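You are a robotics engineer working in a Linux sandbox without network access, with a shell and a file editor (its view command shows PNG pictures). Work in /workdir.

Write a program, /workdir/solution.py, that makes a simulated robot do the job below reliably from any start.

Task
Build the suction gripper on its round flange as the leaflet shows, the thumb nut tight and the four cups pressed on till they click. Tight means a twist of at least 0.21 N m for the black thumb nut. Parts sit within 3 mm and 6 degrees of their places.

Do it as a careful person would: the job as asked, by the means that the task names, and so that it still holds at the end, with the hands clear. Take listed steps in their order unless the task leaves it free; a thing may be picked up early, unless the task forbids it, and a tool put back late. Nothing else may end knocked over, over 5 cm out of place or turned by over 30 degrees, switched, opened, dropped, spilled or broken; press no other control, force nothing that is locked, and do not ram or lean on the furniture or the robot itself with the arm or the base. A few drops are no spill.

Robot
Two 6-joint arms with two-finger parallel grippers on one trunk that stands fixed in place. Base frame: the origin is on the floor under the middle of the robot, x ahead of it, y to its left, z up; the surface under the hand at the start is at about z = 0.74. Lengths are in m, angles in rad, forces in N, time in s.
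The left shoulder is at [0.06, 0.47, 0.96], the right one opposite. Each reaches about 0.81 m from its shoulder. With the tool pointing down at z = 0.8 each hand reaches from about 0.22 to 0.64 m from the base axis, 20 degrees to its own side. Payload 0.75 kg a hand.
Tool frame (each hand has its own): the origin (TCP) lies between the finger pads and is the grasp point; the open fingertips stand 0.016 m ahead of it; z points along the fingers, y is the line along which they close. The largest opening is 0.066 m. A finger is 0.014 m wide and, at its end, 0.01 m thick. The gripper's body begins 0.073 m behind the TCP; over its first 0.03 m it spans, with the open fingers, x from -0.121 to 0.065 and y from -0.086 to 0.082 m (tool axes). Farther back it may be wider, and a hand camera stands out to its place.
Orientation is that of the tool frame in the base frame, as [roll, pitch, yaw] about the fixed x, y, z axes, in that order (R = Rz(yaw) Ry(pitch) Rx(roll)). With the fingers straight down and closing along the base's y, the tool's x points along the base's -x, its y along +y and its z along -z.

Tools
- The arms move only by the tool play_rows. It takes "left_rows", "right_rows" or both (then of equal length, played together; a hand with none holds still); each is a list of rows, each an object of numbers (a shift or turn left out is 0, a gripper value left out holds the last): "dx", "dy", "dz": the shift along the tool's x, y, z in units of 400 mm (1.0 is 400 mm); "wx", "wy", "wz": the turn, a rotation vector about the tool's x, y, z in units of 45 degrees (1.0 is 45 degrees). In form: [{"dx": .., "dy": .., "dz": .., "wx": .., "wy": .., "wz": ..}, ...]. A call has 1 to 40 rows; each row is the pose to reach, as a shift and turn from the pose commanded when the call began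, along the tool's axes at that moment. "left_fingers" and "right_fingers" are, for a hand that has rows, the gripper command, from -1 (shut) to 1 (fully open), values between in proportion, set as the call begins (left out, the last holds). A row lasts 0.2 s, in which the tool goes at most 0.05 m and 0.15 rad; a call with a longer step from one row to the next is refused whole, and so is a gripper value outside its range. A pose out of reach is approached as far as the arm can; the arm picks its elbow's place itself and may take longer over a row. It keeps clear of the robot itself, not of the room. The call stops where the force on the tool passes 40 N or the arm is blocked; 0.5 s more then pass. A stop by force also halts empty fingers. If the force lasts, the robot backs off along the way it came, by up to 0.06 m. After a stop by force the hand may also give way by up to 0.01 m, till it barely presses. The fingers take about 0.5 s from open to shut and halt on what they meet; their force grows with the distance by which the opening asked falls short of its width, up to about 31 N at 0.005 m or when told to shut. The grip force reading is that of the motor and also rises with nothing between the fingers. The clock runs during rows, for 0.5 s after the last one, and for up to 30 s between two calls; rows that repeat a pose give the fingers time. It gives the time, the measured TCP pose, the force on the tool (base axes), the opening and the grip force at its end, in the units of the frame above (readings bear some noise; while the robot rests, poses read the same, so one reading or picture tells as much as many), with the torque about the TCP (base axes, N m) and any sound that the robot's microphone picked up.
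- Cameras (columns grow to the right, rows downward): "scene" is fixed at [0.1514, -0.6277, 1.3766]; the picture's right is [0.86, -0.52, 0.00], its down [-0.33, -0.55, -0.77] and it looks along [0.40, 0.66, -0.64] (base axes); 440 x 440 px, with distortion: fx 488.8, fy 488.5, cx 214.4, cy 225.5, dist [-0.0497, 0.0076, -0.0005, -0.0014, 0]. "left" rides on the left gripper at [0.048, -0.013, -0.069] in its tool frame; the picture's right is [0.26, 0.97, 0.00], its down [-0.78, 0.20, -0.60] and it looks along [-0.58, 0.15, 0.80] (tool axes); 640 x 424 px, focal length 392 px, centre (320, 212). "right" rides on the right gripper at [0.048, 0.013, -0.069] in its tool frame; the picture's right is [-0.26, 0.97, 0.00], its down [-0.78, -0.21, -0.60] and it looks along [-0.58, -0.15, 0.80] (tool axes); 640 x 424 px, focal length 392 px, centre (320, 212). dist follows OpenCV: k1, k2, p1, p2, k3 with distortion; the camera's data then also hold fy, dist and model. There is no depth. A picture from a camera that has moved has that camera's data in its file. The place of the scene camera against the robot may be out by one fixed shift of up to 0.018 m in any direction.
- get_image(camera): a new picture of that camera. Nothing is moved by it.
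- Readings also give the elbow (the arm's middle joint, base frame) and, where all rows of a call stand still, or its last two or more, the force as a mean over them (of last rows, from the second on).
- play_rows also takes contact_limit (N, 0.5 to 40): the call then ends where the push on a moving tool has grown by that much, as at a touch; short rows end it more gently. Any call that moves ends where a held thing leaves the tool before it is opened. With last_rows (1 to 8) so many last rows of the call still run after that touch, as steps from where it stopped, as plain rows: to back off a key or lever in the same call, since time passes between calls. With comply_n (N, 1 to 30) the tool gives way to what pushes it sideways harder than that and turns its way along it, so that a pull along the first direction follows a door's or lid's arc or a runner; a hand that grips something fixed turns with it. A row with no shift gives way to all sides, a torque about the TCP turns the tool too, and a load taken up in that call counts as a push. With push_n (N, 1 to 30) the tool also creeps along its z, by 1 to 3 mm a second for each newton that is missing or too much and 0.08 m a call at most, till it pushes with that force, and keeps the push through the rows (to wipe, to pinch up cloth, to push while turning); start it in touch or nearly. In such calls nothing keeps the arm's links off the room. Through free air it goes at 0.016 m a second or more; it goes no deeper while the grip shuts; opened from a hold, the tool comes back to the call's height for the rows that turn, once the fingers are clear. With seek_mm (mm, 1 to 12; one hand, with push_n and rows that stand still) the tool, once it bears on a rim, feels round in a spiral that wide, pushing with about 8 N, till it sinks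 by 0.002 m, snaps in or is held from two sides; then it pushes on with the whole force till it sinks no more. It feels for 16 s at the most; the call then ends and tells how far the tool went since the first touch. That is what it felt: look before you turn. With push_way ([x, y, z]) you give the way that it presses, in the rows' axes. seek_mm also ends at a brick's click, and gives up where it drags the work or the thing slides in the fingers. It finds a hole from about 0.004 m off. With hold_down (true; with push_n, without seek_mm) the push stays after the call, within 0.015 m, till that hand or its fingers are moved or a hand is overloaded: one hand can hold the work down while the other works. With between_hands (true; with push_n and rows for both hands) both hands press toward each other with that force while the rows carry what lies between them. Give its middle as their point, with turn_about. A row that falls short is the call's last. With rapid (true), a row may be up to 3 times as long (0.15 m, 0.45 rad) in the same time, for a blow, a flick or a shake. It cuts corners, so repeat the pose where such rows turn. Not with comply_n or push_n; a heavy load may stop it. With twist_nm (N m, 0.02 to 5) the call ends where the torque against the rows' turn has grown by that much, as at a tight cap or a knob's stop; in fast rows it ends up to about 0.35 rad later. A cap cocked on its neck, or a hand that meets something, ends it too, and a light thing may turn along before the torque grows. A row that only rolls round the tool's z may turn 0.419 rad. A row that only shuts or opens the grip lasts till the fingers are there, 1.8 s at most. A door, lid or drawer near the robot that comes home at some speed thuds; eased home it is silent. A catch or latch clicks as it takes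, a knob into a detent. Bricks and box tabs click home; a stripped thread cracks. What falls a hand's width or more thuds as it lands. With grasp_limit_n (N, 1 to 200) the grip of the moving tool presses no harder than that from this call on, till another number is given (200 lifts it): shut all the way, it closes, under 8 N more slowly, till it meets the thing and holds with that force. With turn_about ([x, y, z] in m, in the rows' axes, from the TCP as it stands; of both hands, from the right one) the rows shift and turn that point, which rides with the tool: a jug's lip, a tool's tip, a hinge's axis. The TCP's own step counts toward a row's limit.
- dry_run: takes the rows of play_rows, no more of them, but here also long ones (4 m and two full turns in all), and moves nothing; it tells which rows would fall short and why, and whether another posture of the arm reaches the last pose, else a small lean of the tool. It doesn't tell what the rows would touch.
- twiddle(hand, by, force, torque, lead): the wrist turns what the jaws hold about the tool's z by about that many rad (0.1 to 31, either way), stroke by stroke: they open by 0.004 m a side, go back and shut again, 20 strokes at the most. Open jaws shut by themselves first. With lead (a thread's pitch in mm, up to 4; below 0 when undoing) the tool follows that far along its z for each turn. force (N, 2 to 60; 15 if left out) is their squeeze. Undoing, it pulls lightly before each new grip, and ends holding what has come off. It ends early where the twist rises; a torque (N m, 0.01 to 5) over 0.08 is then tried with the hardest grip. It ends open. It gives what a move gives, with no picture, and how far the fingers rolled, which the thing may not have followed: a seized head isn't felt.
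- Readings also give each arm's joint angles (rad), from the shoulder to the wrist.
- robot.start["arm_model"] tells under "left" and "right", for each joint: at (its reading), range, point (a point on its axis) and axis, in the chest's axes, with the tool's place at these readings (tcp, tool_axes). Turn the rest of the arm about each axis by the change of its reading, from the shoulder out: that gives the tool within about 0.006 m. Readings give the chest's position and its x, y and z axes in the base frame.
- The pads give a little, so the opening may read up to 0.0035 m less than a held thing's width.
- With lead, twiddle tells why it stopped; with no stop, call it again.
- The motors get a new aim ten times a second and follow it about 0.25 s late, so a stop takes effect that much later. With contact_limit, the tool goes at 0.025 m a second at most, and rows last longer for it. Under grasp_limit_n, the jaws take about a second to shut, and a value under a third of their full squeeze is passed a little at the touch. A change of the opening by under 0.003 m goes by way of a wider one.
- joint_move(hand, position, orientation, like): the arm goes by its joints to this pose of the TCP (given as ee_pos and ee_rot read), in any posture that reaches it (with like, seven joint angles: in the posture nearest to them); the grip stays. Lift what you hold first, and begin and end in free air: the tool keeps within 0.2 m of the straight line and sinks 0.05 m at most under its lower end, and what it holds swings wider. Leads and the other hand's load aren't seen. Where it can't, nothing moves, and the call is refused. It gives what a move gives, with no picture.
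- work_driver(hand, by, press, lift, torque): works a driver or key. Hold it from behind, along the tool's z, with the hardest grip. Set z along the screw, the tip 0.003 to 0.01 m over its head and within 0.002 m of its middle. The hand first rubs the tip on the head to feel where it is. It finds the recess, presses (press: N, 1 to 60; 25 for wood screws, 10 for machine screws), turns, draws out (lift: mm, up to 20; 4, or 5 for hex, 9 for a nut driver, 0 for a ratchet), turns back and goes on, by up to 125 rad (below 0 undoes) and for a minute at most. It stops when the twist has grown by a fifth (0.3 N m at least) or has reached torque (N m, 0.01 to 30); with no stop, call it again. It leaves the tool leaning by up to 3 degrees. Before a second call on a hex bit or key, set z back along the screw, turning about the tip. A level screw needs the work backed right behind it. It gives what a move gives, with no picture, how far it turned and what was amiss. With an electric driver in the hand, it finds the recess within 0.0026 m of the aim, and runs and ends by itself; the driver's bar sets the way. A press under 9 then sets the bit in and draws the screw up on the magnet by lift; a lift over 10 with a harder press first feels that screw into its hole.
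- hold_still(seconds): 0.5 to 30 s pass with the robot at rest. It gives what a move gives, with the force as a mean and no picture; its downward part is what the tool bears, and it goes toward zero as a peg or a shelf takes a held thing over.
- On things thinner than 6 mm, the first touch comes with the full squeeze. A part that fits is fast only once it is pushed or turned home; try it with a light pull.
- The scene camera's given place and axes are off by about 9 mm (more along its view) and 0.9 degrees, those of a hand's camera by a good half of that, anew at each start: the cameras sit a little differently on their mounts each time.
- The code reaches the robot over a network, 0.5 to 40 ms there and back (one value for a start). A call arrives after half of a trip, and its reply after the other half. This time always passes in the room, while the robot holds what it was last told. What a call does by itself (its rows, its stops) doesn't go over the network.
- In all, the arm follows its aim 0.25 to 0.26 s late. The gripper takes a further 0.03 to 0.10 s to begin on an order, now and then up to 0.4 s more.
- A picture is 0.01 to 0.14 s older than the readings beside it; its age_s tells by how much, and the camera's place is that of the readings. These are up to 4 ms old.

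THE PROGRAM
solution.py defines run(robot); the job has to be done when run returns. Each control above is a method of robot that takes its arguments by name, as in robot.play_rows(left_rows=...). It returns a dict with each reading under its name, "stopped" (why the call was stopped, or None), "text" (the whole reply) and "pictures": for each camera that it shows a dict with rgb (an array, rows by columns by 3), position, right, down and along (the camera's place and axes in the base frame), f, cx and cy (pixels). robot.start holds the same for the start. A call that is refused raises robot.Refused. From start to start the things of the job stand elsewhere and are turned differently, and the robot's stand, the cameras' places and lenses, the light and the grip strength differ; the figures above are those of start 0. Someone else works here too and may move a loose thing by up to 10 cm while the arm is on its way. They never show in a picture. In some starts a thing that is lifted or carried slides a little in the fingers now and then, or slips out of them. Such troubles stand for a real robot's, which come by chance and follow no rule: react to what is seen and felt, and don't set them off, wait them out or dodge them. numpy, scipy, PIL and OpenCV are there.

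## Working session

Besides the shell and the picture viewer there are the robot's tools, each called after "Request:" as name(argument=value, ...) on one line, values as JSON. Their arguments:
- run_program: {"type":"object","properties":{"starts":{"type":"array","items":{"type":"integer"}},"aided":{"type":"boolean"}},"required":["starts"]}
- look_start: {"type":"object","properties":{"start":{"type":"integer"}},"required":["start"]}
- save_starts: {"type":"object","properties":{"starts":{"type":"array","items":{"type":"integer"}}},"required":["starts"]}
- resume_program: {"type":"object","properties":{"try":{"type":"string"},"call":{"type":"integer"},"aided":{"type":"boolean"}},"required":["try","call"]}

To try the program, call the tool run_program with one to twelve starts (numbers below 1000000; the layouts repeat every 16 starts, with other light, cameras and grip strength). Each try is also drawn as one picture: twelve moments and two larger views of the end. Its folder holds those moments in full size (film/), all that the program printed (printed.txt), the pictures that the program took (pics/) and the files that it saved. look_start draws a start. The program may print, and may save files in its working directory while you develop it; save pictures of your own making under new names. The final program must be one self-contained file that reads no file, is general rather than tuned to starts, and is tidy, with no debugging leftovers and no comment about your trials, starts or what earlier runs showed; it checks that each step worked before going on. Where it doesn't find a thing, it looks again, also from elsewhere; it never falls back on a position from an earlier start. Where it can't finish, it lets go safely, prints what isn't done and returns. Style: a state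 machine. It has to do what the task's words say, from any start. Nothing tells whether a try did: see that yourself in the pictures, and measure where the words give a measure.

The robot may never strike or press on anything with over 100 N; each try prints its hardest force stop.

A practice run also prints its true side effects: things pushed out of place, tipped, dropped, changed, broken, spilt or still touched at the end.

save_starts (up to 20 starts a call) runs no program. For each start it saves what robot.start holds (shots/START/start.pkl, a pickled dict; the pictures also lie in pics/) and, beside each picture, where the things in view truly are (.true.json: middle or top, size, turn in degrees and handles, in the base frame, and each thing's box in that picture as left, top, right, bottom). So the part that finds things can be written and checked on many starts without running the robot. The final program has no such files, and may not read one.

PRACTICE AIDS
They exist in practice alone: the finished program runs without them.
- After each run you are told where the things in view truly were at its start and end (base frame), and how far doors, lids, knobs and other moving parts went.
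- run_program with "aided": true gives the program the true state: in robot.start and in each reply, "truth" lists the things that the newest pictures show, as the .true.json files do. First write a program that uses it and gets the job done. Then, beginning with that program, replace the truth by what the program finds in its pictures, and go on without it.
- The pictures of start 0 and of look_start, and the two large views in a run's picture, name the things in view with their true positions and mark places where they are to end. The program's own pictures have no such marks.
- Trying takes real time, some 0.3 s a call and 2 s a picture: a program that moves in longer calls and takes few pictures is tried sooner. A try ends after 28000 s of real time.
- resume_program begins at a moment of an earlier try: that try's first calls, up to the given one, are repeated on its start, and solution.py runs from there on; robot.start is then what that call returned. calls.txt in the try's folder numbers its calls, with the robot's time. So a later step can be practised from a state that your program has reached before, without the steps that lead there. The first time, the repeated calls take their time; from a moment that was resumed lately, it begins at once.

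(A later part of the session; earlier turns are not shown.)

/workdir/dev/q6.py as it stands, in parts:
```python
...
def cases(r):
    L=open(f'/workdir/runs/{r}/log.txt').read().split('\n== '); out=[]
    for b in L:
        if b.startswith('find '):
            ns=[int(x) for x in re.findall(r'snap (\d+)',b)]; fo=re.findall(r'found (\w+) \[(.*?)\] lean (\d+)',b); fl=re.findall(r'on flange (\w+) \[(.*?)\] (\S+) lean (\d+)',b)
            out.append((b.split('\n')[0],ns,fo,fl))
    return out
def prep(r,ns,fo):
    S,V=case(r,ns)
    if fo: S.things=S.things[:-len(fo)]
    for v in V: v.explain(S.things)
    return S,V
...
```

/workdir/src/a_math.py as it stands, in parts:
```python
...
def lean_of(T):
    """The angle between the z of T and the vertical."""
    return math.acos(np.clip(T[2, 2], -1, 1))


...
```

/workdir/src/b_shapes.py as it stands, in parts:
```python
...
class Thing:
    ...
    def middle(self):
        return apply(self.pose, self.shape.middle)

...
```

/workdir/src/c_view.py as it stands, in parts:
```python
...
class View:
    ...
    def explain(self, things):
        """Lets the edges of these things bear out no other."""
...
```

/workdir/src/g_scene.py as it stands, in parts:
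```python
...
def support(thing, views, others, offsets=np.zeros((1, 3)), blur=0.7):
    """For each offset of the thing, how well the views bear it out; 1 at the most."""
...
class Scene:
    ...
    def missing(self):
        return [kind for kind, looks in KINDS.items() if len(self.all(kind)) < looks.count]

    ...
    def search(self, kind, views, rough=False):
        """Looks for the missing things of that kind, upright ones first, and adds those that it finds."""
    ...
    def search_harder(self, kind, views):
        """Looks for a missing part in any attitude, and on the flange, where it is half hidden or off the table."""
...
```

```bash
cd /workdir; cat src/k_job.py
```

```text
# ---------------------------------------------------------------- the job

# Where the left hand looks from (x, y, z, lean and roll in degrees); the right one mirrors it.
ROUNDS = [[(270, 320, 940, -15, 30), (280, 360, 920, -20, -45), (380, 230, 960, 5, -95), (470, 310, 900, -20, 30),
           (420, 120, 920, -20, 30), (500, 40, 930, 25, 105), (270, 30, 930, -15, -15)],
          [(300, 380, 960, -10, 100), (330, 300, 950, -5, -150), (450, 330, 930, -10, -30), (520, 220, 920, 0, 0),
           (400, 160, 950, 0, 150), (440, 50, 920, 5, -40), (320, 80, 940, 0, -120)]]
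PARK = (300, 400, 1000, 0, 0)
SLIDES = np.array([(x, 0, z) for x in np.arange(-4.0, 5) for z in np.arange(-8.0, 11)])    # of a thing in the fingers
ROCKS = np.array([(x, y, 0) for x in np.linspace(-0.16, 0.16, 5) for y in np.linspace(-0.16, 0.16, 5)])     # of a cup
SPARE_ERRANDS = 10      # for the parts of one kind, beyond the three that each may need
MOST_STEPS = 1500
STEP = 2.5          # by which a part is lowered into its seat
STROKE = 5.4        # how far the hand rolls with the nut in one grip
SNUG, TIGHT = 0.13, 0.3     # twists in N m as they are read, which is some 0.04 more than reaches the nut


class Job:
    """The state machine. Each state is a method that does one step, checks it and returns the next state."""

    def __init__(self, robot):
        self.robot = robot
        self.arms = {side: Arm(robot, side) for side in SHOULDER}
        self.scene = Scene(self.arms)
        self.planner = Planner(self.scene)
        self.seats = leaflet()
        self.errand = Errand()
        self.goal = Stance()        # where the held thing is to go
        self.hold = None            # its pose in the tool frame, as last measured
        self.gripped = None         # and as the fingers shut on it
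        self.width = 0.0
        self.tries = 0              # to put it in its seat
        self.errands = Counter()    # how many were begun for each kind of part
        self.moves = Counter()      # how often each thing was put elsewhere on the table
        self.twists = []            # that the nut was given once it was down
        self.last_seen = None       # where a missing thing was
        self.searches = 0           # how far the search for it has got
        self.sought = Counter()     # how often a search was begun anew for each kind of part
        self.trouble = None

    def run(self):
        state = self.survey
        for _ in range(MOST_STEPS):
            log("==", state.__name__, self.robot.n, 't %.0f' % self.robot.t)  # dev
            try:
                state = state()
            except (self.robot.Refused, np.linalg.LinAlgError) as error:
                import traceback; log(traceback.format_exc())  # dev
                self.trouble = str(error)
                for arm in self.arms.values():
                    arm.aim = arm.joints
                state = self.choose if self.hold is None else self.put_back
            if state is None:
                break
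        undone = ", ".join(seat.kind for seat in self.seats if not seat.fast)
        print(f"Not done: {undone} ({self.trouble})." if undone else "The suction gripper is built.")
        if self.twists and max(self.twists) < TIGHT:
            print(f"The thumb nut may not be tight: the twist read only {max(self.twists):.2f} N m.")

    @property
    def arm(self):
        return self.errand.arm

    @property
    def thing(self):
        return self.errand.thing

    @property
    def flange(self):
        return self.scene.all("flange")[0]

    def loose(self, kind):
        return [thing for thing in self.scene.all(kind) if thing not in self.flange.group]

    def nearest_arm(self, point):
        return min(self.arms.values(), key=lambda arm: reach_of(arm, point[:2]))

    # moving and looking

    def station(self, arm, x, y, z, lean, roll):
        side = 1 if arm.side == "left" else -1
        return arm.facing((x, side * y, z), deg(lean), deg(side * roll))

    def fly(self, arm, T, opening=None):
        """Takes the hand to T over the things. Returns whether it got there, and with what it held."""
        for clearance in (70, 100, 130):
            arrived = arm.move(*self.planner.way(arm, T, clearance + (25 if arm.load else 0)), opening=opening)
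            if not arrived: log('  flight stopped', arm.reply['stopped'], state(arm))  # dev
            if arrived or self.slipped():
                return arrived and not self.slipped()
        return False

    def park(self, arm):
        T = self.station(arm, *PARK)
        if norm(gap(arm.tool, T)[:3]) > 40:
            self.fly(arm, T)

    def travel(self, arm, T, opening=None):
        for other in self.arms.values():
            if other is not arm:
                self.park(other)
        return self.fly(arm, T, opening)

    def slipped(self):
        return self.hold is not None and abs(self.arm.opening - self.width) > 2.5

    def look(self, arm):
        """A picture. If that hand holds a thing, it is measured in the fingers and then blanked out."""
        view = arm.look()
        if self.hold is not None and arm is self.arm:
            thing = self.thing
            thing.put(view.tool @ self.gripped)
            spread, margin, tilts = (ROCKING, 0.05, ROCKS) if thing.kind == "cup" else (IN_HAND, 0.15, np.zeros((1, 3)))
            self.gripped = inv(view.tool) @ refit(thing, [view], thing.group, SLIDES, spread, margin,
                                                  view.tool[:3, :3], self.errand.grasp.spot, tilts)
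            log('  in hand', gap(self.errand.grasp.hold @ pose(None, self.errand.grasp.spot), inv(view.tool) @ thing.pose @ pose(None, self.errand.grasp.spot)), 'w %.1f' % arm.opening)  # dev
            self.hold = inv(view.tool) @ thing.pose
            keep(view, self.scene.things + thing.group)  # dev
            view.cover(thing.group)
        return view

    def look_round(self, stations):
        views = []
        for arm in self.arms.values():
            for station in stations:
                self.travel(arm, self.station(arm, *station), None if self.hold is not None else WIDEST)
                views.append(self.look(arm))
        return views

    def look_at(self, target, distance=270.0, arm=None, rolls=(-70, 0, 70)):
        """Views of a place from several sides."""
        arm = arm or self.nearest_arm(target)
        views = []
        for roll in rolls:
            self.travel(arm, self.planner.viewpoint(arm, target, deg(roll), distance),
                        None if self.hold is not None else WIDEST)
            views.append(self.look(arm))
        return views

    def view_work(self, arm=None):
        """Finds the flange again, with all that is on it. Returns close views of it, or none if it isn't found."""
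        for _ in range(2):
            views = self.look_at(self.flange.middle, 200.0, arm)
            before = self.flange.pose  # dev
            if self.scene.regain(self.flange, views):
                self.scene.fit_frame(views)
                log('  work', gap(before, self.flange.pose)[[0, 1, 2, 5]], 'sup %.2f' % support(self.flange, views, self.scene.things)[0])  # dev
                for v in views: keep(v, self.scene.things)  # dev
                return views
            for v in views: keep(v, self.scene.things)  # dev
            log('  work not found')  # dev
            if not any(self.scene.regain(self.flange, self.look_round(stations)) for stations in ROUNDS):
                break
        return []

    def sight_base(self, view):
        """Corrects the flange's pose by the view. Returns False if that shows it to be gone."""
        before = self.flange.pose  # dev
        there = self.scene.follow_up(self.flange, [view])
        log('  flange', there, gap(before, self.flange.pose)[[0, 1, 2, 5]], 'sup %.2f' % support(self.flange, [view], self.scene.things)[0])  # dev
        if there:
            self.scene.fit_frame([view])
        return there or shown(self.flange, view, self.scene.things)[0] < FEW

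    def look_past(self):
        """A picture of the flange, with the held part moved aside for it if that is in the way."""
        arm, start, view = self.arm, self.arm.tool, self.look(self.arm)
        if shown(self.flange, view, self.scene.things)[0] < FEW:
            sides = grid(60, 20)
            sides = sides[(sides[:, 0] <= 20) & (sides[:, 0] >= min(280 - start[0, 3], 0))]
            in_sight = np.minimum(shown(self.flange, view, self.scene.things, -sides), 2.5 * FEW)
            aside = sides[(in_sight - norm(sides, axis=1) / 4).argmax()] + 10 * UP
            log('  aside', aside, in_sight.max())  # dev
            arm.move(drawn_in(arm, shifted(start, aside), FARTHEST_WRIST))
            if not self.slipped():
                view = self.look(arm)
                arm.move(start)
        return view

    def lose(self, thing):
        """The state that looks for a thing which isn't where it was."""
        if thing.kind == "flange":
            return self.find_base
        if thing in self.scene.things:
            self.scene.things.remove(thing)
        self.last_seen, self.searches = thing.middle, 0
        return self.find

    def let_go(self, opening):
        """Opens the fingers and draws them back."""
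        self.hold, self.arm.load = None, 0.0
        self.arm.grip(opening)
        for distance in (15, 45):
            self.arm.move(backed(self.arm.tool, distance), pace=15)

    # states: finding things and planning

    def survey(self):
        """Looks round the table, a second time from other sides if a thing is missing."""
        views = [arm.view(self.robot.start["pictures"][side]) for side, arm in self.arms.items()]
        for arm in self.arms.values():
            arm.jump(self.station(arm, *PARK))
        for stations in ROUNDS:
            views += self.look_round(stations)
            self.scene.study(views)
            for t in self.scene.things: log('  ', t.kind, t.middle.round(1), 'lean %.0f' % math.degrees(lean_of(t.pose)))  # dev
            if not self.scene.missing():
                break
        return self.choose

    def find(self):
        """Looks for what is missing: near where it was, round the flange, all over the table, from other sides."""
        if self.searches == 0:
            views = self.look_at(np.r_[self.last_seen[:2], TABLE])
        elif self.searches == 1:
            views = self.look_at(self.flange.middle, 200.0, rolls=(-130, -45, 45, 130))
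        else:
            views = self.look_round(ROUNDS[self.searches % 2])
        self.scene.review(views)
        for view in views:
            view.explain(self.scene.things)
        known = list(self.scene.things)  # dev
        for kind in self.scene.missing():
            self.scene.search(kind, views)
        for kind in self.scene.missing():
            if kind in GRASPS:
                self.scene.search_harder(kind, views)
        for thing in self.scene.things[len(known):]:  # dev
            log('   found', thing.kind, thing.middle.round(1), 'lean %.0f' % math.degrees(lean_of(thing.pose)))  # dev
        for v in views: keep(v, self.scene.things)  # dev
        self.searches += 1
        return self.find if self.scene.missing() and self.searches < 4 else self.choose

    def find_base(self):
        return self.choose if self.view_work() else self.give_up("the flange is not seen standing anywhere")

    def choose(self):
        """Picks the next step of the leaflet and an errand that serves it."""
        seat = next((seat for seat in self.seats if not seat.fast), None)
        if seat is None:
            return self.inspect
        self.errands[seat.kind] += 1
        if not self.scene.all("flange"):
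            return self.give_up("the flange is nowhere to be seen")
        if not (seat.part or self.loose(seat.kind)):
            self.sought[seat.kind] += 1
            self.searches = 1
            return self.find if self.sought[seat.kind] < 3 else self.give_up(f"no {seat.kind} is to be seen")
        if self.errands[seat.kind] > 3 * KINDS[seat.kind].count + SPARE_ERRANDS:
            return self.give_up(f"the {seat.kind} would not go on")
        dump(self)  # dev
        if seat.part and seat.kind == "cup":
            self.errand = replace(self.planner.pressing(seat.part), seat=seat)
            return self.press
        self.errand = self.plan(seat)
        log('  errand', desc(self.errand))  # dev
        if self.errand.cost < math.inf:
            return self.approach
        if seat.part:
            self.errand, self.tries = Errand(arm=self.nearest_arm(seat.part.middle), thing=seat.part, seat=seat), 0
            return self.screw
        return self.give_up(f"no hand can take the {seat.kind} to its place")

    def plan(self, seat):
        planner, flange, errand = self.planner, self.flange, Errand()
        far = reach_of(self.nearest_arm(flange.middle), flange.middle[:2]) > 560
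        if self.moves[flange] < (3 if far else 0 if flange.riders else 1):
            errand = planner.move_flange([part for kind in GRASPS for part in self.loose(kind)])
        if errand.cost < math.inf or seat.part:
            return errand
        things = self.loose(seat.kind)
        seats = [other for other in self.seats if other.kind == seat.kind and not other.part]
        errand = planner.direct(things, seats)
        for worth_it, extra, helps in ((EASY, 1, [lambda thing: planner.bring(thing, seats)]),
                                       (HARD, EASY, [planner.make_room, planner.shove,
                                                     lambda thing: planner.fetch_flange(thing, seats),
                                                     lambda thing: planner.drag_flange(thing, seats)])):
            for find_help, thing in product(helps if errand.cost > worth_it else (), things):
                other = find_help(thing)
                log('    so far', desc(errand), '| other', desc(other))  # dev
                errand = cheapest([errand, replace(other, cost=other.cost + extra + 6 * self.moves[other.thing])])
        return errand

    # states: taking a thing

    def approach(self):
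        """Brings the hand over the thing and looks till that is seen to lie still."""
        arm, thing, take = self.arm, self.thing, self.errand.take
        if take.thing is not None and not thing.riders:
            thing.pose = take.thing
        planned, offset = thing.middle, inv(thing.pose) @ take.tool
        standoff, opening = (0, take.opening) if self.errand.grasp else (STANDOFF, WIDEST)
        for distance in (60, 30, 28, 26):
            if not self.travel(arm, backed(take.tool, distance + standoff), opening):
                self.planner.tried.append(take.tool)
                return self.lose(thing)
            before = thing.middle
            view = self.look(arm)
            there = self.scene.track(thing, [view])
            log('  seen', there, (thing.middle - before).round(1), 'sup %.2f' % support(thing, [view], self.scene.things)[0]); keep(view, self.scene.things)  # dev
< truncated lines 303-344 >
...   """Slides the flange over the mat: out of the way, or nearer if it is too far out for the arm to lift."""
        arm, errand = self.arm, self.errand
        shift = self.planner.drag_in(arm, self.thing, arm.tool) if errand.shift is None else errand.shift
        log('  drag', shift, leverage(arm, arm.tool))  # dev
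        arm.load, errand.take.thing = FLANGE_WEIGHT, shifted(errand.take.thing, shift)
        if shift.any():
            arm.move(shifted(arm.tool, shift), pace=8)
        self.goal = errand.take
        return self.lift if errand.shift is None else self.leave

    def lift(self):
        arm = self.arm
        for height in (20, 40):
            if not self.slipped():
                arm.move(drawn_in(arm, shifted(arm.tool, UP * height), FARTHEST_WRIST), pace=height / 2)
        if self.slipped():
            return self.recover
        self.look(arm)
        return self.aim

    def aim(self):
        """Works out how the hand is to bring the thing where it goes, as it now holds it."""
        arm, errand = self.arm, self.errand
        grasp = replace(errand.grasp, hold=self.hold)
        if errand.seat:
            self.goal = self.planner.mounting(arm, self.thing, grasp, errand.seat)
        else:
            self.goal = self.planner.leaving(arm, self.thing, grasp, errand.spot, errand.attitudes)
        if self.goal.tool is None:
            return self.put_back
        return self.align if errand.seat else self.set_down

    def shove(self):
        arm, start = self.arm, self.errand.take.tool
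        self.planner.tried.append(start)
        arm.grip(0)
        if self.lower(start, (30, 10, 3), start[:3, 2]) < 3:
            for share in (0.25, 0.5, 0.75, 1):
                if not arm.move(shifted(start, share * self.errand.shift), pace=5, contact_limit=15):
                    break
                log('    shove', err(arm, shifted(start, share * self.errand.shift)), state(arm))  # dev
        arm.move(backed(arm.tool, 60), pace=15)
        return self.lose(self.thing)

    def recover(self):
        """The thing has left the fingers, or has turned in them."""
        arm, thing = self.arm, self.thing
        log('  slipped', state(arm))  # dev
        seat, turned = self.errand.seat, arm.opening > 2
        if seat and norm(self.off_seat()[:2]) < 12 and not (turned and self.off_seat()[2] > seat.entry + 4):
            self.goal.opening = min(self.width + 16, WIDEST)
            return self.release
        if turned:
            self.width = arm.opening
            return self.put_back
        T = arm.tool @ self.hold
        thing.put(pose(rot_z(heading(T[:3, 0])), np.r_[T[:2, 3], TABLE]))
        self.scene.things += thing.group
        self.let_go(WIDEST)
        return self.lose(thing)

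    # states: putting it down

    def put_back(self):
        self.goal = self.errand.take
        self.planner.tried.append(self.goal.tool)
        return self.set_down

    def set_down(self):
        arm, goal = self.arm, self.goal
        if not self.travel(arm, shifted(goal.thing @ inv(self.hold), UP * 40)):
            if self.slipped():
                return self.recover
            if goal is not self.errand.take:
                return self.put_back
        self.look(arm)
        self.lower(self.planner.over_floor(goal.thing @ inv(self.hold), self.width)[0], (30, 21, 13, 7, 3), -UP)
        return self.leave

    def leave(self):
        """Lets the thing go on the table and looks whether it stands there."""
        arm, thing, goal = self.arm, self.thing, self.goal
        self.moves[thing] += 1
        thing.put(pose(goal.thing[:3, :3], np.r_[(arm.tool @ self.hold)[:2, 3], goal.thing[2, 3]]))
        thing.tipped = lean_of(thing.pose) > 0.05
        self.scene.things += thing.group
        self.let_go(goal.opening)
        view = self.look(arm)
        before = thing.middle  # dev
        there = self.scene.track(thing, [view])
        log('  set down', there, (thing.middle - before).round(1), 'sup %.2f' % support(thing, [view], self.scene.things)[0]); keep(view, self.scene.things)  # dev
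        return self.choose if there and abs(thing.pose[2, 2]) > 0.99 else self.lose(thing)

    # states: mounting it

    def over_seat(self, height):
        """The pose of the hand that has the held part this high above its seat."""
        seat = self.planner.seat_pose(self.errand.seat)
        turn = heading(self.goal.thing[:3, 0]) - heading(seat[:3, 0])
        turn -= wrap(turn, math.pi) if self.thing.shape.period else 0
        return shifted(seat, UP * height) @ pose(rot_z(turn)) @ inv(self.hold)

    def off_seat(self):
        """How the held part is shifted from its seat."""
        return (self.arm.tool @ self.hold - self.planner.seat_pose(self.errand.seat))[:3, 3]

    def align(self):
        """Brings the part over its seat, measuring both in the same pictures."""
        arm, seat = self.arm, self.errand.seat
        self.tries += 1
        if self.tries > 4:
            return self.put_back
        for height in (35, 14):
            if not self.travel(arm, self.over_seat(seat.entry + height)):
                return self.recover if self.slipped() else self.align
            view = self.look_past() if height == 35 else self.look(arm)
            if self.slipped():
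                return self.recover
            if not self.sight_base(view):
                found = self.view_work(arm)
                return self.recover if self.slipped() else self.aim if found else self.put_back
        return self.hover

    def hover(self):
        """Lowers the part till it is just over the rim."""
        arm, entry = self.arm, self.errand.seat.entry
        arm.move(self.over_seat(entry + 9), pace=8)
        for height in (6, 4, 2.5, 2, 2, 2):
            arm.steer(self.over_seat(entry + height), self.hold[:3, 3])
            log('    down', height, err(arm, self.over_seat(entry + height), self.hold[:3, 3]), 'fz %.1f' % arm.force[2])  # dev
            if self.off_seat()[2] < entry + 3.5 and norm(self.off_seat()[:2]) < 0.5:
                break
        return self.insert

    def wiggle(self, stalls, inside):
        """Swings for a part that has got stuck so many times: ever wider rings over a rim, small ones once it is in."""
        turns = np.arange(12) * 2 * math.pi / 10 + stalls
        radius = (1.0 if inside else 0.5 + 0.7 * stalls) * np.minimum(np.arange(12)[::-1], 1)
        yaw = 0.02 * stalls * np.sin(1.5 * turns) * np.sign(radius) * bool(self.thing.shape.period)
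        return np.c_[radius * np.cos(turns), radius * np.sin(turns), np.zeros((12, 3)), yaw]

    def insert(self):
        """Lowers the part step by step under a light push, and wiggles it wherever it gets stuck."""
        arm, seat = self.arm, self.errand.seat
        arm.clicked, stalls, inside = False, 0, False
        for _ in range(40):
            height = self.off_seat()[2]
            if not inside and height < seat.entry - 3.5:
                inside = True
                self.flange.put(shifted(self.flange.pose, self.off_seat() * (1, 1, 0)))
            push = 4.0 * stalls if inside and seat.kind == "cup" else 0.0
            swings = self.wiggle(stalls, inside) if stalls else np.zeros((1, 6))
            arm.steer(self.over_seat(height - STEP), self.hold[:3, 3], push, swings)
            log('  step', stalls, err(arm, self.over_seat(0), self.hold[:3, 3]), state(arm), tail(arm))  # dev
            height, sunk = self.off_seat()[2], height - self.off_seat()[2]
            stalls = stalls + 1 if sunk < 0.4 * STEP and arm.force[2] > TOUCHING else 0
            if self.slipped():
                return self.recover
            if seat.kind == "cup" and (arm.clicked or stalls > 1 and height < seat.enough):
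                return self.release
            if FORCE.get('loose') and seat.kind == 'cup' and height < 4: FORCE['loose'] -= 1; return self.release  # dev
            if stalls > 4 or height < (-5 if seat.kind == "cup" else seat.enough if stalls else 2):
                break
        return self.draw_out if seat.kind == "cup" else self.judge

    def judge(self):
        """Looks whether the part has gone far enough into its seat to be let go."""
        seat = self.errand.seat
        seen = self.sight_base(self.look(self.arm))
        off = self.off_seat()
        log('  off', off.round(1))  # dev
        if seat.entry + 1.5 < off[2] < seat.entry + 6:
            self.deepen(off[2] - seat.entry)
        caught = seat.kind == "nut" and off[2] >= 3     # on the thread, where a pull would lift the flange
        if off[2] > seat.enough or norm(off[:2]) > (8 if caught else 4) or not (seen or caught or self.tries > 2):
            return self.draw_out
        return self.turn_over if seat.kind == "nut" and not caught else self.release

    def deepen(self, early):
        """A part that met the rim so much too early is farther from the camera than it looks."""
        ray = (self.hold - self.arm.mount())[:3, 3]
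        self.gripped = self.hold = shifted(self.hold, early * ray / -(self.arm.tool[2, :3] @ ray))

    def draw_out(self):
        arm = self.arm
        for height in (0.5, 1):
            arm.move(shifted(arm.tool, UP * height * max(self.errand.seat.entry + 12 - self.off_seat()[2], 0)), pace=6)
        return self.align

    def turn_over(self):
        """A nut that slides down the stud without catching is upside down; it goes back to the table to be righted."""
        self.draw_out()
        take, flip = self.errand.take, flipped(self.thing.kind)
        self.hold, self.gripped, take.thing = self.hold @ flip, self.gripped @ flip, take.thing @ flip
        return self.put_back

    def release(self):
        """Lets the part go and checks that it is in its seat."""
        arm, thing, seat = self.arm, self.thing, self.errand.seat
        self.let_go(self.goal.opening)
        thing.pose, thing.tipped = self.planner.seat_pose(seat), False
        self.scene.things.append(thing)
        self.flange.riders.append(thing)
        self.planner.tried.clear()
        seat.part, seat.fast = thing, arm.clicked if seat.kind == "cup" else seat.kind != "nut"
        return self.check([seat], arm) or self.choose

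    def check(self, seats, arm=None):
        """Looks at the parts in these seats, twice if need be. Returns the state that deals with one that is amiss."""
        for _ in range(2):
            views = self.view_work(arm)
            heights = {seat: self.height_of(seat, views) for seat in seats}
            log('  CHECK', [(seat.kind, round(h, 1)) for seat, h in heights.items()])  # dev
            seats = [seat for seat in seats if heights[seat] > seat.rests]
            if not seats:
                return None
        part = self.vacate(seats[0])
        return self.choose if heights[seats[0]] < math.inf else self.lose(part)

    def vacate(self, seat):
        """Counts the part in that seat as loose again, and returns it."""
        part, seat.part, seat.fast = seat.part, None, False
        self.flange.riders.remove(part)
        return part

    def height_of(self, seat, views):
        """How far above its seat the views show the part; infinite if they don't show it there."""
        seat.part.pose = self.planner.seat_pose(seat)
        return self.scene.height_over(seat.part, views, seat.entry + 4)

    def press(self):
        """Presses with the shut fingers on a cup that sits loose on its barb, till it clicks."""
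        arm, cup, seat = self.arm, self.thing, self.errand.seat
        offset, arm.clicked, push = inv(cup.pose) @ self.errand.take.tool, False, 0
        if self.travel(arm, backed(cup.pose @ offset, 30), WIDEST) and self.sight_base(self.look(arm)):
            arm.grip(0)
            T = cup.pose @ offset
            self.lower(T, (10, 3), -UP)
            while not arm.clicked and push <= 12 and arm.tool[2, 3] > T[2, 3] - 16:
                height = arm.tool[2, 3]
                arm.steer(shifted(T, UP * (height - STEP - T[2, 3])), TIP, push)
                log('  press', push, err(arm, T), state(arm), tail(arm))  # dev
                push += 3 * (arm.tool[2, 3] > height - 0.4 * STEP)
            arm.move(shifted(arm.tool, UP * 40), pace=10)
        seat.fast = arm.clicked
        return self.choose if seat.fast else self.lose(self.vacate(seat))

    # states: the nut

    def around_nut(self):
        """The pose for a stroke, with the hand rolled back as far as it goes."""
        q = self.arm.joints_for(pose(None, self.planner.seat_pose(self.errand.seat)[:3, 3]) @ inv(SCREWING.hold))
        return self.arm.tool_at(np.r_[q[:5], -STROKE / 2])

    def grip_nut(self):
        """Looks at the nut and shuts the fingers on it. Returns whether they hold it."""
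        arm = self.arm
        self.tries += 1
        if not self.travel(arm, backed(self.around_nut(), 30), SCREWING.width + 16):
            return False
        if not self.sight_base(self.look(arm)):
            self.view_work(arm)
            return False
        if self.lower(self.around_nut(), (10, 3), -UP) < 3:
            arm.grip(0)
            log('  shut', err(arm, self.around_nut()), state(arm))  # dev
            if SCREWING.fits(arm.opening):
                return True
        self.leave_nut()
        return False

    def leave_nut(self):
        self.arm.grip(SCREWING.width + 16)
        self.arm.move(backed(self.arm.tool, 30), pace=15)

    def screw(self):
        """Turns the nut down by one stroke, or till the twist rises while the wrist has room to tighten it."""
        if self.tries > 16:
            return self.check([self.errand.seat], self.arm) or self.choose
        if self.grip_nut():
            for quarters_left in (3, 2, 1, 0):
                if self.arm.roll(STROKE / 4, 0.14, 4) > SNUG and quarters_left:
                    return self.tighten
            self.leave_nut()
        return self.screw

    def tighten(self):
        """Twists the nut tight, pressing the flange ever harder onto the mat so that it doesn't turn along."""
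        arm, seat = self.arm, self.errand.seat
        for push in (8, 13, 17):
            twist = arm.roll(0.4, 0.05, push)
            if not SNUG < twist < TIGHT:
                break
        self.leave_nut()
        if twist < SNUG:
            return self.screw
        height = self.height_of(seat, self.view_work(arm))
        log('  TIGHT', twist, height)  # dev
        if height < 2.5:
            self.twists.append(twist)
            seat.fast = twist >= TIGHT or len(self.twists) > 2
        return self.choose

    # states: the end

    def inspect(self):
        return self.check([seat for seat in self.seats if seat.kind in ("frame", "nut", "cup")]) or self.finish

    def give_up(self, why):
        self.trouble = why
        return self.finish

    def finish(self):
        for arm in self.arms.values():
            self.park(arm)


def run(robot):
    Job(robot).run()
```

```bash
cd /workdir; cat dev/q6.py dev/q5.py dev/q1.py; cat dev/wrap.py dev/wrap_drop.py; cat dev/core.py; cat dev/ed.py
```

```text
# offline: try_any_way on all recorded searches for coloured things
from q1 import *
import re
def cases(r):
    L=open(f'/workdir/runs/{r}/log.txt').read().split('\n== '); out=[]
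    for b in L:
        if b.startswith('find '):
            ns=[int(x) for x in re.findall(r'snap (\d+)',b)]; fo=re.findall(r'found (\w+) \[(.*?)\] lean (\d+)',b); fl=re.findall(r'on flange (\w+) \[(.*?)\] (\S+) lean (\d+)',b)
            out.append((b.split('\n')[0],ns,fo,fl))
    return out
def prep(r,ns,fo):
    S,V=case(r,ns)
    if fo: S.things=S.things[:-len(fo)]
    for v in V: v.explain(S.things)
    return S,V
if __name__=='__main__':
  for r in sys.argv[1:]:
    n=0
    for name,ns,fo,fl in cases(r):
        if not ns: continue
        S,V=prep(r,ns,fo)
        for kind in S.missing():
            if KINDS[kind].colour in('metal','wood') or (fo and fo[0][2]=='0' and not fl): continue
            n+=1
            if n>4: continue
            t0=time.time(); sp=[np.r_[xy,TABLE+h+KINDS[kind].level] for h in(0,25,50) for xy in S.spots(kind,V,1,h)]
            res=[S.try_any_way(kind,m,V) for m in sp]
            print(r,name,kind,'| was',[(f[1].split(),f[2]) for f in fo],fl[0][2] if fl else '','| now',[('%.2f'%s,t.middle.round().astype(int).tolist(),round(math.degrees(lean_of(t.pose)))) for t,s in res if t],'%.0fs'%(time.time()-t0),flush=True)
from q2 import *
ims=[]
def row(r,ns,p,half=50):
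    for n in ns:
        v,t=load_snap(r,n); ims.append(cv2.resize(crop(v,t,p,half,3,False),(260,260)))
import re
def finds(r):
    out=[];f=False
    for l in open(f'/workdir/runs/{r}/log.txt'):
        if l.startswith('=='): 
            f=l.startswith('== find ')
            if f: out.append([])
        m=re.search(r'snap (\d+)',l)
        if m and f: out[-1].append(int(m[1]))
    return out
if __name__=='__main__':
    F=finds('030_start1010'); G=finds('030_start1012')
    row('030_start1010',F[0],(335,37,786)); row('030_start1010',F[3],(386,130,786)); row('030_start1010',F[1],(590,-180,752)); row('030_start1010',F[2],(378,152,764))
    row('030_start1010',F[5],(349,75,786)); row('030_start1012',G[0],(310,0,786)); row('030_start1012',G[3],(350,-373,786))
    tile(ims,6,1)
from core import *
import sys
def case(run,ns,job=0):
    J=load_job(run,job); V=[load_snap(run,n)[0] for n in ns]; S=J.scene; S.things=load_snap(run,ns[0])[1]
    return S,V
if __name__=='__main__':
  for r,ns,at in [('029_start125',(8,9,10),(334,142)),('029_start117',(14,15,16),(256,-38)),('029_start127',(37,38,39),(291,50)),('029_start112',(30,31,32),(303,63))]:
    S,V=case(r,ns); S.things=[t for t in S.things if not(t.kind=='pin' and t.tipped)]
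    print(r,[t.middle.round() for t in S.all('pin')])
    sp=S.spots('pin',V,6); print(np.array(sp).tolist())
    for xy in sp[:3]+[np.array(at,float)]:
        t0=time.time(); a,sa=S.try_at('pin',xy,V,(0,)); b,sb=S.try_at('pin',xy,V,(90,65))
        print('  ',xy,'up %.2f'%sa,a.middle.round(1),'tip %.2f'%sb,b.middle.round(1),'%.0f'%math.degrees(lean_of(b.pose)),'low %.1f'%b.skin[:,2].min(),'%.1fs'%(time.time()-t0))
import sys,os; sys.path.insert(0,'/workdir/dev')
import core
@core.guarded
def run(robot): core.Job(robot).run()
import sys,os; sys.path.insert(0,'/workdir/dev')
import core, numpy as np
@core.guarded
def run(robot):
    n=core.start_no(); rng=np.random.default_rng(n); J=core.Job(robot); core.MOST_CALLS[:]=1500,3300
    over,flight=[(['pin','cup'],['washer']),(['washer','gasket'],['pin','cup']),(['pin','nut'],['frame']),(['cup','frame'],['pin','nut','flange'])][n//2%4]
    core.with_drops(J,flight,rng); core.drops_over(J,over,rng); J.run()
import glob,pickle,os
for _f in sorted(glob.glob('/workdir/src/[a-y]_*.py')): exec(compile(open(_f).read(),_f,'exec'),globals())
np.set_printoptions(precision=3,suppress=True,linewidth=170)
def kind_of(n):
    for k,w in(('flange','gripper flange'),('frame','cup frame'),('gasket','gasket'),('board','parts board'),('cup','suction cup'),('washer','thick washer'),('nut','thumb nut'),('pin','dowel'),('rest','rest block')):
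        if w in n: return k
def true_things(tr):
    return [Thing(kind_of(t['name']),pose(rot_z(deg(t['yaw'])),[t['centre'][0]*1000,t['centre'][1]*1000,t['foot_top_z'][0]*1000])) for t in tr if kind_of(t['name'])]
def dots(im,uv,col=(255,0,255),sc=1,r=12):
    for u,v in uv:
        if abs(u)<3000 and abs(v)<3000: cv2.circle(im,(int(((u+.5)*sc-.5)*16),int(((v+.5)*sc-.5)*16)),r,col,-1,cv2.LINE_AA,4)
def tile(ims,cols=3,sc=1,out='/workdir/pics/a.png'):
    ims=list(ims)
    while len(ims)%cols: ims.append(0*ims[0])
    cv2.imwrite(out,cv2.resize(np.vstack([np.hstack(ims[i:i+cols]) for i in range(0,len(ims),cols)])[...,::-1],None,fx=sc,fy=sc,interpolation=cv2.INTER_AREA))
def old_views(run):
    L=pickle.load(open(f'/workdir/runs/{run}/log.pkl','rb')); out=[]
    for tag,r,x in L:
        if tag.startswith('pic') and 'scene' not in tag:
            h=tag[4:]; out.append(View(r['pictures'][h],h,inverse(h,read_pose(x,h)),x[h+'_gripper_width']*1000)); out[-1].read=x
    return L,out
def camnom(h):
    s=1 if h=='left' else -1
    u,_,v=np.linalg.svd(np.array([[.2562*s,.9666,0],[-.7755,.2055*s,-.597],[-.577,.153*s,.802]]).T)
    return pose(u@v,[47.9,-12.9*s,-69.2])

RUNS={1:'007_start1',**{k:f'008_start{k}' for k in(16,19,21,22,23,26,27,28,29,30,31)}}
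class Fake:
    def __init__(s,start): s.start=start
def survey_data(st):
    out,start=pickle.load(open(f'/workdir/runs/{RUNS[st]}/views.pkl','rb')); return out,start
def truth_of(st):
    d={}
    for f in glob.glob(f'/workdir/shots/{st%16}/pics/*.true.json'):
        import json; j=json.load(open(f))
        for t in (j if isinstance(j,list) else j['things']): d[t['name'],tuple(np.round(t['centre'],2))]=t
    return list(d.values())
def load_survey(st):
    out,start=survey_data(st); arms={h:Arm(Fake(start),h) for h in('left','right')}; V=[]
    for h,a in arms.items():
        W=[]
        for p,side,q,o in out:
            if side==h and o>60:
                v=View(p,h,q,o); W.append(v)
        a.find_mount(W)
        for v in W: a.place(v)
        V+=W
    return arms,V

import time
MOST_CALLS=[1800,4500]
LOG=[None]
def log(*a):
    if LOG[0]: print(*a,file=LOG[0],flush=True)
class Counted:
    def __init__(s,robot,n=0): s.r,s.n,s.start,s.Refused=robot,n,robot.start,robot.Refused; s.f=open('replies.txt','w'); s.t=0; s.t0=time.time()
    def __getattr__(s,k):
        if k.startswith('__'): raise AttributeError(k)
        def call(**kw):
            if s.n>MOST_CALLS[0] or time.time()-s.t0>MOST_CALLS[1]: raise TimeoutError('dev guard')
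            r=getattr(s.r,k)(**kw); s.n+=1; s.last=r; s.t=r.get('t',s.t)
            print('#',s.n,k,{a:(len(b) if a.endswith('rows') and isinstance(b,list) else b) for a,b in kw.items()},file=s.f)
            if k!='get_image': print('  ',' | '.join(l for l in r['text'].split('\n') if not any(w in l for w in('joint angles','elbow','chest','_ee_','wrist_torque','joints allow','mean force','grip_force')))[:700],file=s.f)
            s.f.flush(); return r
        return call
def checkpoint(robot,state,name=None):
    import copyreg,io
    class P(pickle.Pickler):
        def persistent_id(s,o): return 'robot' if o is robot else None
    with open(f'ck_{name or robot.n}.pkl','wb') as f: P(f).dump((robot.n,state))
    log('checkpoint',name,robot.n)
def restore(robot,path):
    class U(pickle.Unpickler):
        def persistent_load(s,p): return robot
    n,state=U(open('/workdir/runs/'+path,'rb')).load()
    if robot is not None: robot.n=n
    return state
def _vstate(s): return {k:v for k,v in s.__dict__.items() if k not in('smooth','_flow','_colours','unexplained')}
def _vset(s,d): s.__dict__.update(d); s.unexplained=1.0; s._flow,s._colours={},{}; s.smooth=cv2.GaussianBlur(np.sqrt(s.rgb.astype(np.float32)+8)*22,(0,0),0.7)
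View.__getstate__=_vstate; View.__setstate__=_vset
def overlay(v,things,sc=1):
    im=cv2.resize(v.rgb,None,fx=sc,fy=sc,interpolation=cv2.INTER_CUBIC) if sc!=1 else v.rgb.copy()
    for t in filter(v.sees,things): dots(im,v.project(apply(t.pose,v.facing(t,things)[:,:3])),sc=sc)
    return im
def guarded(fn):
    def run(robot):
        LOG[0]=open('log.txt','w')
        try: fn(Counted(robot))
        except Exception as e:
            import traceback; log(traceback.format_exc()); print("ERR",repr(e)[:200])
    return run
SURVEY=[(270,320,940,-15,30),(280,360,920,-20,-45),(380,230,960,5,-95),(470,310,900,-20,30),(420,120,920,-20,30),(500,40,930,25,105),(270,30,930,-15,-15)]
def do_survey(robot):
    arms={h:Arm(robot,h) for h in('left','right')}; V=[a.view(robot.start['pictures'][h]) for h,a in arms.items()]
    for h,s in(('left',1),('right',-1)): arms[h].jump(arms[h].facing((300,s*400,1000)))
    for h,s in(('left',1),('right',-1)):
        a=arms[h]
        for x,y,z,l,r in SURVEY: a.move(a.facing((x,s*y,z),deg(l),deg(s*r))); V.append(a.look())
        a.move(a.facing((300,s*400,1000)))
    S=Scene(arms); S.study(V); return S,V
def at_tip(R,p): return pose(R,np.asarray(p,float)-R@TIP)
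def down(yaw): return rot_z(yaw)@DOWN
def state(a): return 'F %s M %s w %.1f g %.0f'%(a.force.round(1),a.torque.round(2),a.opening,a.reply[a.side+'_grip_force'])
SNAPS=[]
def snap(a,things):
    v=a.look(); SNAPS.append((v,[Thing(t.kind,t.pose.copy()) for t in things])); pickle.dump(SNAPS,open('snaps.pkl','wb')); return v

def err(a,P,pt=TIP): return (rot_z(-a.joints[0])@(apply(a.tool,pt)-apply(P,pt))).round(1)
def tail(a): return ' | '.join(l for l in a.reply['text'].split('\n') if l and not l.startswith(('t:','left_','right_','chest','left joints','right joints','stops so')))[:300]
def keep(v,things):
    import copy
    w=copy.copy(v) if 0 else View.__new__(View); w.__dict__.update(_vstate(v)); n=len(SNAPS); SNAPS.append(0); log('     [snap %d]'%n)
    os.makedirs('snaps',exist_ok=True); w.rgb=cv2.imencode('.jpg',w.rgb,[1,95])[1]; w.blind=np.packbits(w.blind)
    pickle.dump((w.__dict__,[(t.kind,t.pose.copy()) for t in things]),open('snaps/%d.pkl'%n,'wb'))
def load_snap(run,n):
    d,th=pickle.load(open(f'/workdir/runs/{run}/snaps/{n}.pkl','rb')); d['rgb']=cv2.imdecode(d['rgb'],1); d['blind']=np.unpackbits(d['blind']).reshape(424,640)>0
    v=View.__new__(View); _vset(v,d); return v,[Thing(k,T,lean_of(T)>.05) for k,T in th]
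def desc(e):
    if e.cost==math.inf: return 'none'
    sl=math.degrees(math.acos(np.clip(-e.grasp.hold[2,2],-1,1))) if e.grasp else 0
    return '%s %-6s (%d,%d) cost %.1f take %.1f lean %d open %d slant %d -> %s'%(e.arm.side[0],e.thing.kind,*e.thing.middle[:2],e.cost,e.take.cost,math.degrees(math.pi-lean_of(e.take.tool)),e.take.opening-(e.grasp.width if e.grasp else 0),sl,'seat' if e.seat else ('shove ' if not e.grasp else 'drag ')+str(e.shift.round()) if e.shift is not None else '%s %d'%(e.spot.round(),math.degrees(lean_of(e.left))))

import gzip,copy
def _astate(s):
    d=dict(s.__dict__); d['robot']=None; d['reply']={k:v for k,v in s.reply.items() if k!='pictures'}; return d
Arm.__getstate__=_astate
DUMPS=[0]
def dump(job):
    if not LOG[0] or LOG[0].name!='log.txt': return
    os.makedirs('jobs',exist_ok=True); r=job.robot; job.robot=None
    pickle.dump(job,gzip.open('jobs/%d.gz'%DUMPS[0],'wb',compresslevel=1)); job.robot=r; log('     [snap job %d]'%DUMPS[0]); DUMPS[0]+=1
def load_job(run,n):
    J=pickle.load(gzip.open(f'/workdir/runs/{run}/jobs/{n}.gz')); J.planner.__dict__.setdefault('tried',[]); J.scene.__dict__.setdefault('glaring',[]); return J
FORCE={}

def with_drops(job,kinds,rng):
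    """dev: lets go of one part of each of these kinds at a random moment of its carry."""
    kinds=list(kinds); left=[None]; plain=Arm.play
    def play(arm,path,opening=None,**o):
        if job.hold is None or arm is not job.arm or job.thing.kind not in kinds: left[0]=None; return plain(arm,path,opening,**o)
        if left[0] is None: left[0]=int(rng.integers(4,60))
        path=list(path)
        if left[0]>=len(path): left[0]-=len(path); return plain(arm,path,opening,**o)
        k=left[0]; left[0]=None; kinds.remove(job.thing.kind)
        if k: plain(arm,path[:k],opening,**o)
        rest=(path[k:]+path[-1:]*3)[:3]
        log('  FORCED DROP',job.thing.kind,(arm.tool@job.hold)[:3,3].round())
        plain(arm,rest,arm.opening+5); plain(arm,rest[-1:]*4,0); arm.aim=arm.joints
        return False
    Arm.play=play
def start_no(): return int(os.getcwd().split('start')[-1])
def drops_over(job,kinds,rng,radius=42):
    """dev: lets go of one part of each of these kinds somewhere over the flange."""
    kinds=list(kinds); plain=Job.align
    def align(self):
        if self.thing.kind not in kinds: return plain(self)
        kinds.remove(self.thing.kind); arm=self.arm; a=rng.uniform(0,6.3); r=rng.uniform(2,radius)
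        seat=self.errand.seat; T=shifted(self.over_seat(max(seat.entry+rng.uniform(14,40),STUD_TOP+12-seat.place[2]-46*(seat.base=='frame'))),(r*math.cos(a),r*math.sin(a),0))
        self.travel(arm,T); log('  FORCED DROP',self.thing.kind,(arm.tool@self.hold)[:3,3].round(),'off',self.off_seat().round())
        arm.play([arm.aim]*2,arm.opening+5); arm.play([arm.aim]*4,0)
        return self.recover
    Job.align=align
def flips(job,n):
    left=[n]; plain=Job.plan
    def plan(self,seat):
        if seat.kind=='nut' and left[0] and not seat.part and self.loose('nut'):
            t=self.loose('nut')[0]
            if t.pose[2,2]>-.9: left[0]-=1; t.pose=t.pose@flipped('nut'); t.tipped=True; log('  FORCED FLIP')
        return plain(self,seat)
    Job.plan=plan
def sub(f,a,b,n=1):
    f='/workdir/src/'+{'A':'a_math','B':'b_shapes','C':'c_view','F':'f_arm','G':'g_scene','H':'h_plan','K':'k_job'}[f]+'.py'
    s=open(f).read(); assert s.count(a)==n,(f,a,s.count(a)); open(f,'w').write(s.replace(a,b))
def cut(f,a,b,new):
    f='/workdir/src/'+{'A':'a_math','B':'b_shapes','C':'c_view','F':'f_arm','G':'g_scene','H':'h_plan','K':'k_job'}[f]+'.py'
    s=open(f).read(); assert s.count(a)==1,(a,s.count(a)); i=s.index(a); j=s.index(b,i); open(f,'w').write(s[:i]+new+s[j:])
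```

```bash
cd /workdir; diff src_031/g_scene.py src/g_scene.py | head -220
```

```text
382a383,413
>         for guess, score in zip(guesses, scores):
>             guess.pose = shifted(guess.pose, offsets[score.argmax()])
>         order = np.argsort([-score.max() for score in scores])[:2 if tips == (0,) else 5]
>         return self.best_of([guesses[k] for k in order], views, blur)
> 
>     def try_any_way(self, kind, middle, views):
>         """Like try_at for a thing in any attitude. Random poses are jiggled till all of it falls on its colour."""
>         shape, random = SHAPES[kind], np.random.default_rng(0)
>         guess = Thing(kind, pose(None, middle - shape.middle))
>         views = sorted(filter(lambda view: view.sees(guess), views), key=lambda view: norm(view.eye - middle))[:5]
>         known = [thing for thing in self.things if thing.kind != "board"]
>         maps = [view.remoteness(KINDS[kind].colour, known) for view in views]
>         points = shape.body[::1 + len(shape.body) // 50] - shape.middle
>         R, p, misfit = Rotation.random(200, random).as_matrix(), np.tile(middle, (200, 1)), np.full(200, math.inf)
>         for scale in np.geomspace(0.5, 0.02, 150):
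>             new_R = Rotation.from_rotvec(random.normal(0, scale, p.shape)).as_matrix() @ R
>             new_p = p + random.normal(0, scale * 0.6 * shape.size, p.shape)
>             placed = points @ new_R.transpose(0, 2, 1) + new_p[:, None]
>             new = sum(view.at(away, view.project(placed)).mean(1) for view, away in zip(views, maps))
>             new += np.maximum(TABLE - placed[..., 2].min(1), 0)
>             better = new < misfit
>             R[better], p[better], misfit[better] = new_R[better], new_p[better], new[better]
>         picks = []
>         for k in np.argsort(misfit):
>             if all(norm(p[k] - p[j]) + 30 * norm(R[k, :, 2] - R[j, :, 2]) > 6 for j in picks):
>                 picks.append(k)
>         log('     carve', kind, middle.round(), misfit[picks[:8]].round(1))  # dev
>         return self.best_of([Thing(kind, pose(R[k], p[k] - R[k] @ shape.middle), True) for k in picks[:8]], views)
> 
>     def best_of(self, guesses, views, blur=0.7):
>         """Fits the guesses. Returns the one that the views bear out best, and its support."""
384,386c415
<         for k in np.argsort([-score.max() for score in scores])[:2 if tips == (0,) else 5]:
<             guess = guesses[k]
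<             guess.pose = shifted(guess.pose, offsets[scores[k].argmax()])
---
>         for guess in guesses:
388c417
<             if self.has_room_for(guess):
---
>             if self.can_lie(guess):
393c422
<         """The support for a guess. A tipped pin's is weighed: glints can look like one, and a flat one is faint."""
---
>         """The support for a guess. One view alone is easily fooled, and a pin is faint where it lies flat."""
395,397c424
<         if guess.kind != "pin" or not guess.tipped:
<             return score
<         if sum(shown(guess, view, self.things)[0] > 12 for view in views) < 2:
---
>         if guess.tipped and sum(shown(guess, view, self.things)[0] > 12 for view in views) < 2:
399c426,428
<         return score + (0.08 if lies_flat(guess) else -0.12 * (abs(guess.pose[2, 2]) < 0.98))
---
>         if guess.kind == "pin":
>             score += 0.08 if lies_flat(guess) else -0.12 * (abs(guess.pose[2, 2]) < 0.98)
>         return score
401,402c430,431
<     def has_room_for(self, thing):
<         """Whether the thing lies neither in another nor in the table."""
---
>     def can_lie(self, thing):
>         """Whether the thing rests on the table or on another, and is sunk in neither."""
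405c434,437
<         return not crowds and thing.skin[:, 2].min() > TABLE - 3
---
>         height = thing.skin[:, 2].min() - TABLE
>         borne = height < 14 or any(min(other.distance(thing.skin).min(), thing.distance(other.skin).min()) < 5
>                                    for other in self.things)
>         return borne and not crowds and height > -3
429,430c461,462
<     def search_flange(self, kind, views):
<         """Looks for a missing part by the flange and on it, where it is half hidden or off the table."""
---
>     def search_harder(self, kind, views):
>         """Looks for a missing part in any attitude, and on the flange, where it is half hidden or off the table."""
435c467
<             trials = [(xy, (0, 15, 90) + looks.tips) for xy in spots if norm(xy - flange.middle[:2]) < 110]
---
>             near = [xy for xy in spots if norm(xy - flange.middle[:2]) < 110]
438a471
>                 trials = [(xy, (0, 15, 90) + looks.tips) for xy in near]
439a473,476
>             else:
>                 trials = [(xy, (0, 180)) for xy in near]
>                 found += [self.try_any_way(kind, np.r_[xy, TABLE + perch + looks.level], views)
>                           for xy in (near[:1] if perch > 20 else spots[:2])]
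```

```bash
cd /workdir/dev; export OMP_NUM_THREADS=1 OPENBLAS_NUM_THREADS=1; cat > q8.py <<'E'
from q6 import *
LOG[0]=sys.stdout
for a in sys.argv[1:]:
    r,k=a.split(':')
    for name,ns,fo,fl in cases(r):
        if name.split()[1]!=k: continue
        S,V=prep(r,ns,fo)
        for kind in S.missing():
            if kind not in GRASPS: continue
            t0=time.time(); n=len(S.things); S.search(kind,V); a=S.things[n:]; S.things=S.things[:n]; t1=time.time()
            S.search_harder(kind,V); t=S.things[n:]
            f=lambda t:[('%.2f'%support(t,V,S.things)[0],t.middle.round().astype(int).tolist(),round(math.degrees(lean_of(t.pose)))) for t in t]
            print(r,name,kind,len(V),'| was',[(x[1].split(),x[2]) for x in fo],fl[:1],'| plain',f(a),'%.0fs'%(t1-t0),'| harder',f(t),'%.0fs'%(time.time()-t1),flush=True)
E
(timeout 280 python3 -u q8.py 032_start1021:517 030_start1008:351 | grep -v carve > /tmp/o1 &  timeout 280 python3 -u q8.py 032_start1029:647 032_start1029:417 032_start1028:299 | grep -v carve > /tmp/o2; wait); cat /tmp/o1 /tmp/o2
```

```text
    on flange nut [406. 276. 803.] 0.13 lean 68
    on flange nut [406. 274. 807.] 0.12 lean 114
    on flange nut [407. 271. 808.] 0.12 lean 109
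    on flange nut [400. 268. 806.] 0.09 lean 173
032_start1021 find 517 t 862 nut 3 | was [(['405.9', '271.', '805.9'], '1')] [('nut', '406. 271. 806.', '0.50', '1')] | plain [] 0s | harder [] 15s
    on flange gasket [452.  87. 782.] 0.38 lean 165
    on flange gasket [452.  83. 787.] 0.31 lean 165
    on flange gasket [451.  77. 790.] 0.29 lean 13
    on flange gasket [451.  93. 781.] 0.28 lean 57
030_start1008 find 351 t 712 gasket 14 | was [(['454.2', '84.1', '780.6'], '56')] [('gasket', '454.  84. 781.', '0.64', '56')] | plain [] 1s | harder [] 20s
    on flange cup [ 533. -310.  753.] 0.54 lean 76
    on flange cup [ 533. -310.  753.] 0.53 lean 76
032_start1029 find 647 t 1134 cup 3 | was [] [] | plain [] 1s | harder [('0.54', [533, -310, 753], 76)] 3s
    on flange nut [306.  24. 809.] 0.17 lean 103
    on flange nut [303.  23. 808.] 0.15 lean 82
    on flange nut [306.  24. 809.] 0.15 lean 103
    on flange nut [302.  23. 808.] 0.15 lean 83
032_start1029 find 417 t 685 nut 3 | was [(['303.4', '23.6', '806.3'], '1')] [('nut', '303.  24. 806.', '0.45', '1')] | plain [] 2s | harder [] 12s
    on flange frame [341.  97. 786.] 0.16 lean 179
    on flange frame [328.  15. 788.] 0.16 lean 19
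    on flange frame [350. -54. 766.] 0.15 lean 179
    on flange frame [323. -17. 796.] 0.14 lean 177
032_start1028 find 299 t 553 frame 3 | was [(['324.6', '11.2', '804.9'], '0')] [('frame', '325.  11. 805.', '0.50', '0')] | plain [] 11s | harder [] 42s
```

```bash
cd /workdir/dev; export OMP_NUM_THREADS=1 OPENBLAS_NUM_THREADS=1; python3 - <<'E'
s=open('q6.py').read()
s=s.replace("    for v in V: v.explain(S.things)\n","    for F in S.all('flange'): F.riders=[t for t in S.things if t is not F and t.middle[2]>775 and not t.tipped and norm((t.middle-F.middle)[:2])<70]\n    for v in V: v.explain(S.things)\n")
open('q6.py','w').write(s)
E
(timeout 280 python3 -u q8.py 032_start1021:517 030_start1008:351 | grep -v carve > /tmp/o1 &  timeout 280 python3 -u q8.py  032_start1029:417 032_start1028:299 | grep -v carve > /tmp/o2; wait); cat /tmp/o1 /tmp/o2
```

```text
    on flange nut [406. 271. 806.] 0.48 lean 1
    on flange nut [408. 274. 805.] 0.19 lean 71
    on flange nut [406. 276. 803.] 0.15 lean 70
    on flange nut [417. 275. 749.] 0.15 lean 176
032_start1021 find 517 t 862 nut 3 | was [(['405.9', '271.', '805.9'], '1')] [('nut', '406. 271. 806.', '0.50', '1')] | plain [] 0s | harder [('0.48', [406, 271, 806], 1)] 17s
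    on flange gasket [455.  90. 775.] 0.57 lean 51
    on flange gasket [454.  89. 777.] 0.52 lean 52
    on flange gasket [456.  91. 774.] 0.42 lean 120
    on flange gasket [453.  87. 781.] 0.38 lean 165
030_start1008 find 351 t 712 gasket 14 | was [(['454.2', '84.1', '780.6'], '56')] [('gasket', '454.  84. 781.', '0.64', '56')] | plain [] 1s | harder [('0.57', [455, 90, 775], 51)] 26s
    on flange nut [303.  24. 806.] 0.43 lean 1
    on flange nut [303.  23. 812.] 0.24 lean 175
    on flange nut [306.  24. 808.] 0.16 lean 99
    on flange nut [302.  23. 807.] 0.16 lean 80
032_start1029 find 417 t 685 nut 3 | was [(['303.4', '23.6', '806.3'], '1')] [('nut', '303.  24. 806.', '0.45', '1')] | plain [] 2s | harder [('0.43', [303, 24, 806], 1)] 17s
    on flange frame [325.  11. 805.] 0.49 lean 0
    on flange frame [328.  31. 784.] 0.20 lean 179
    on flange frame [329.  15. 799.] 0.20 lean 1
    on flange frame [361. -11. 787.] 0.20 lean 175
032_start1028 find 299 t 553 frame 3 | was [(['324.6', '11.2', '804.9'], '0')] [('frame', '325.  11. 805.', '0.50', '0')] | plain [] 13s | harder [('0.49', [325, 11, 805], 0)] 44s
```

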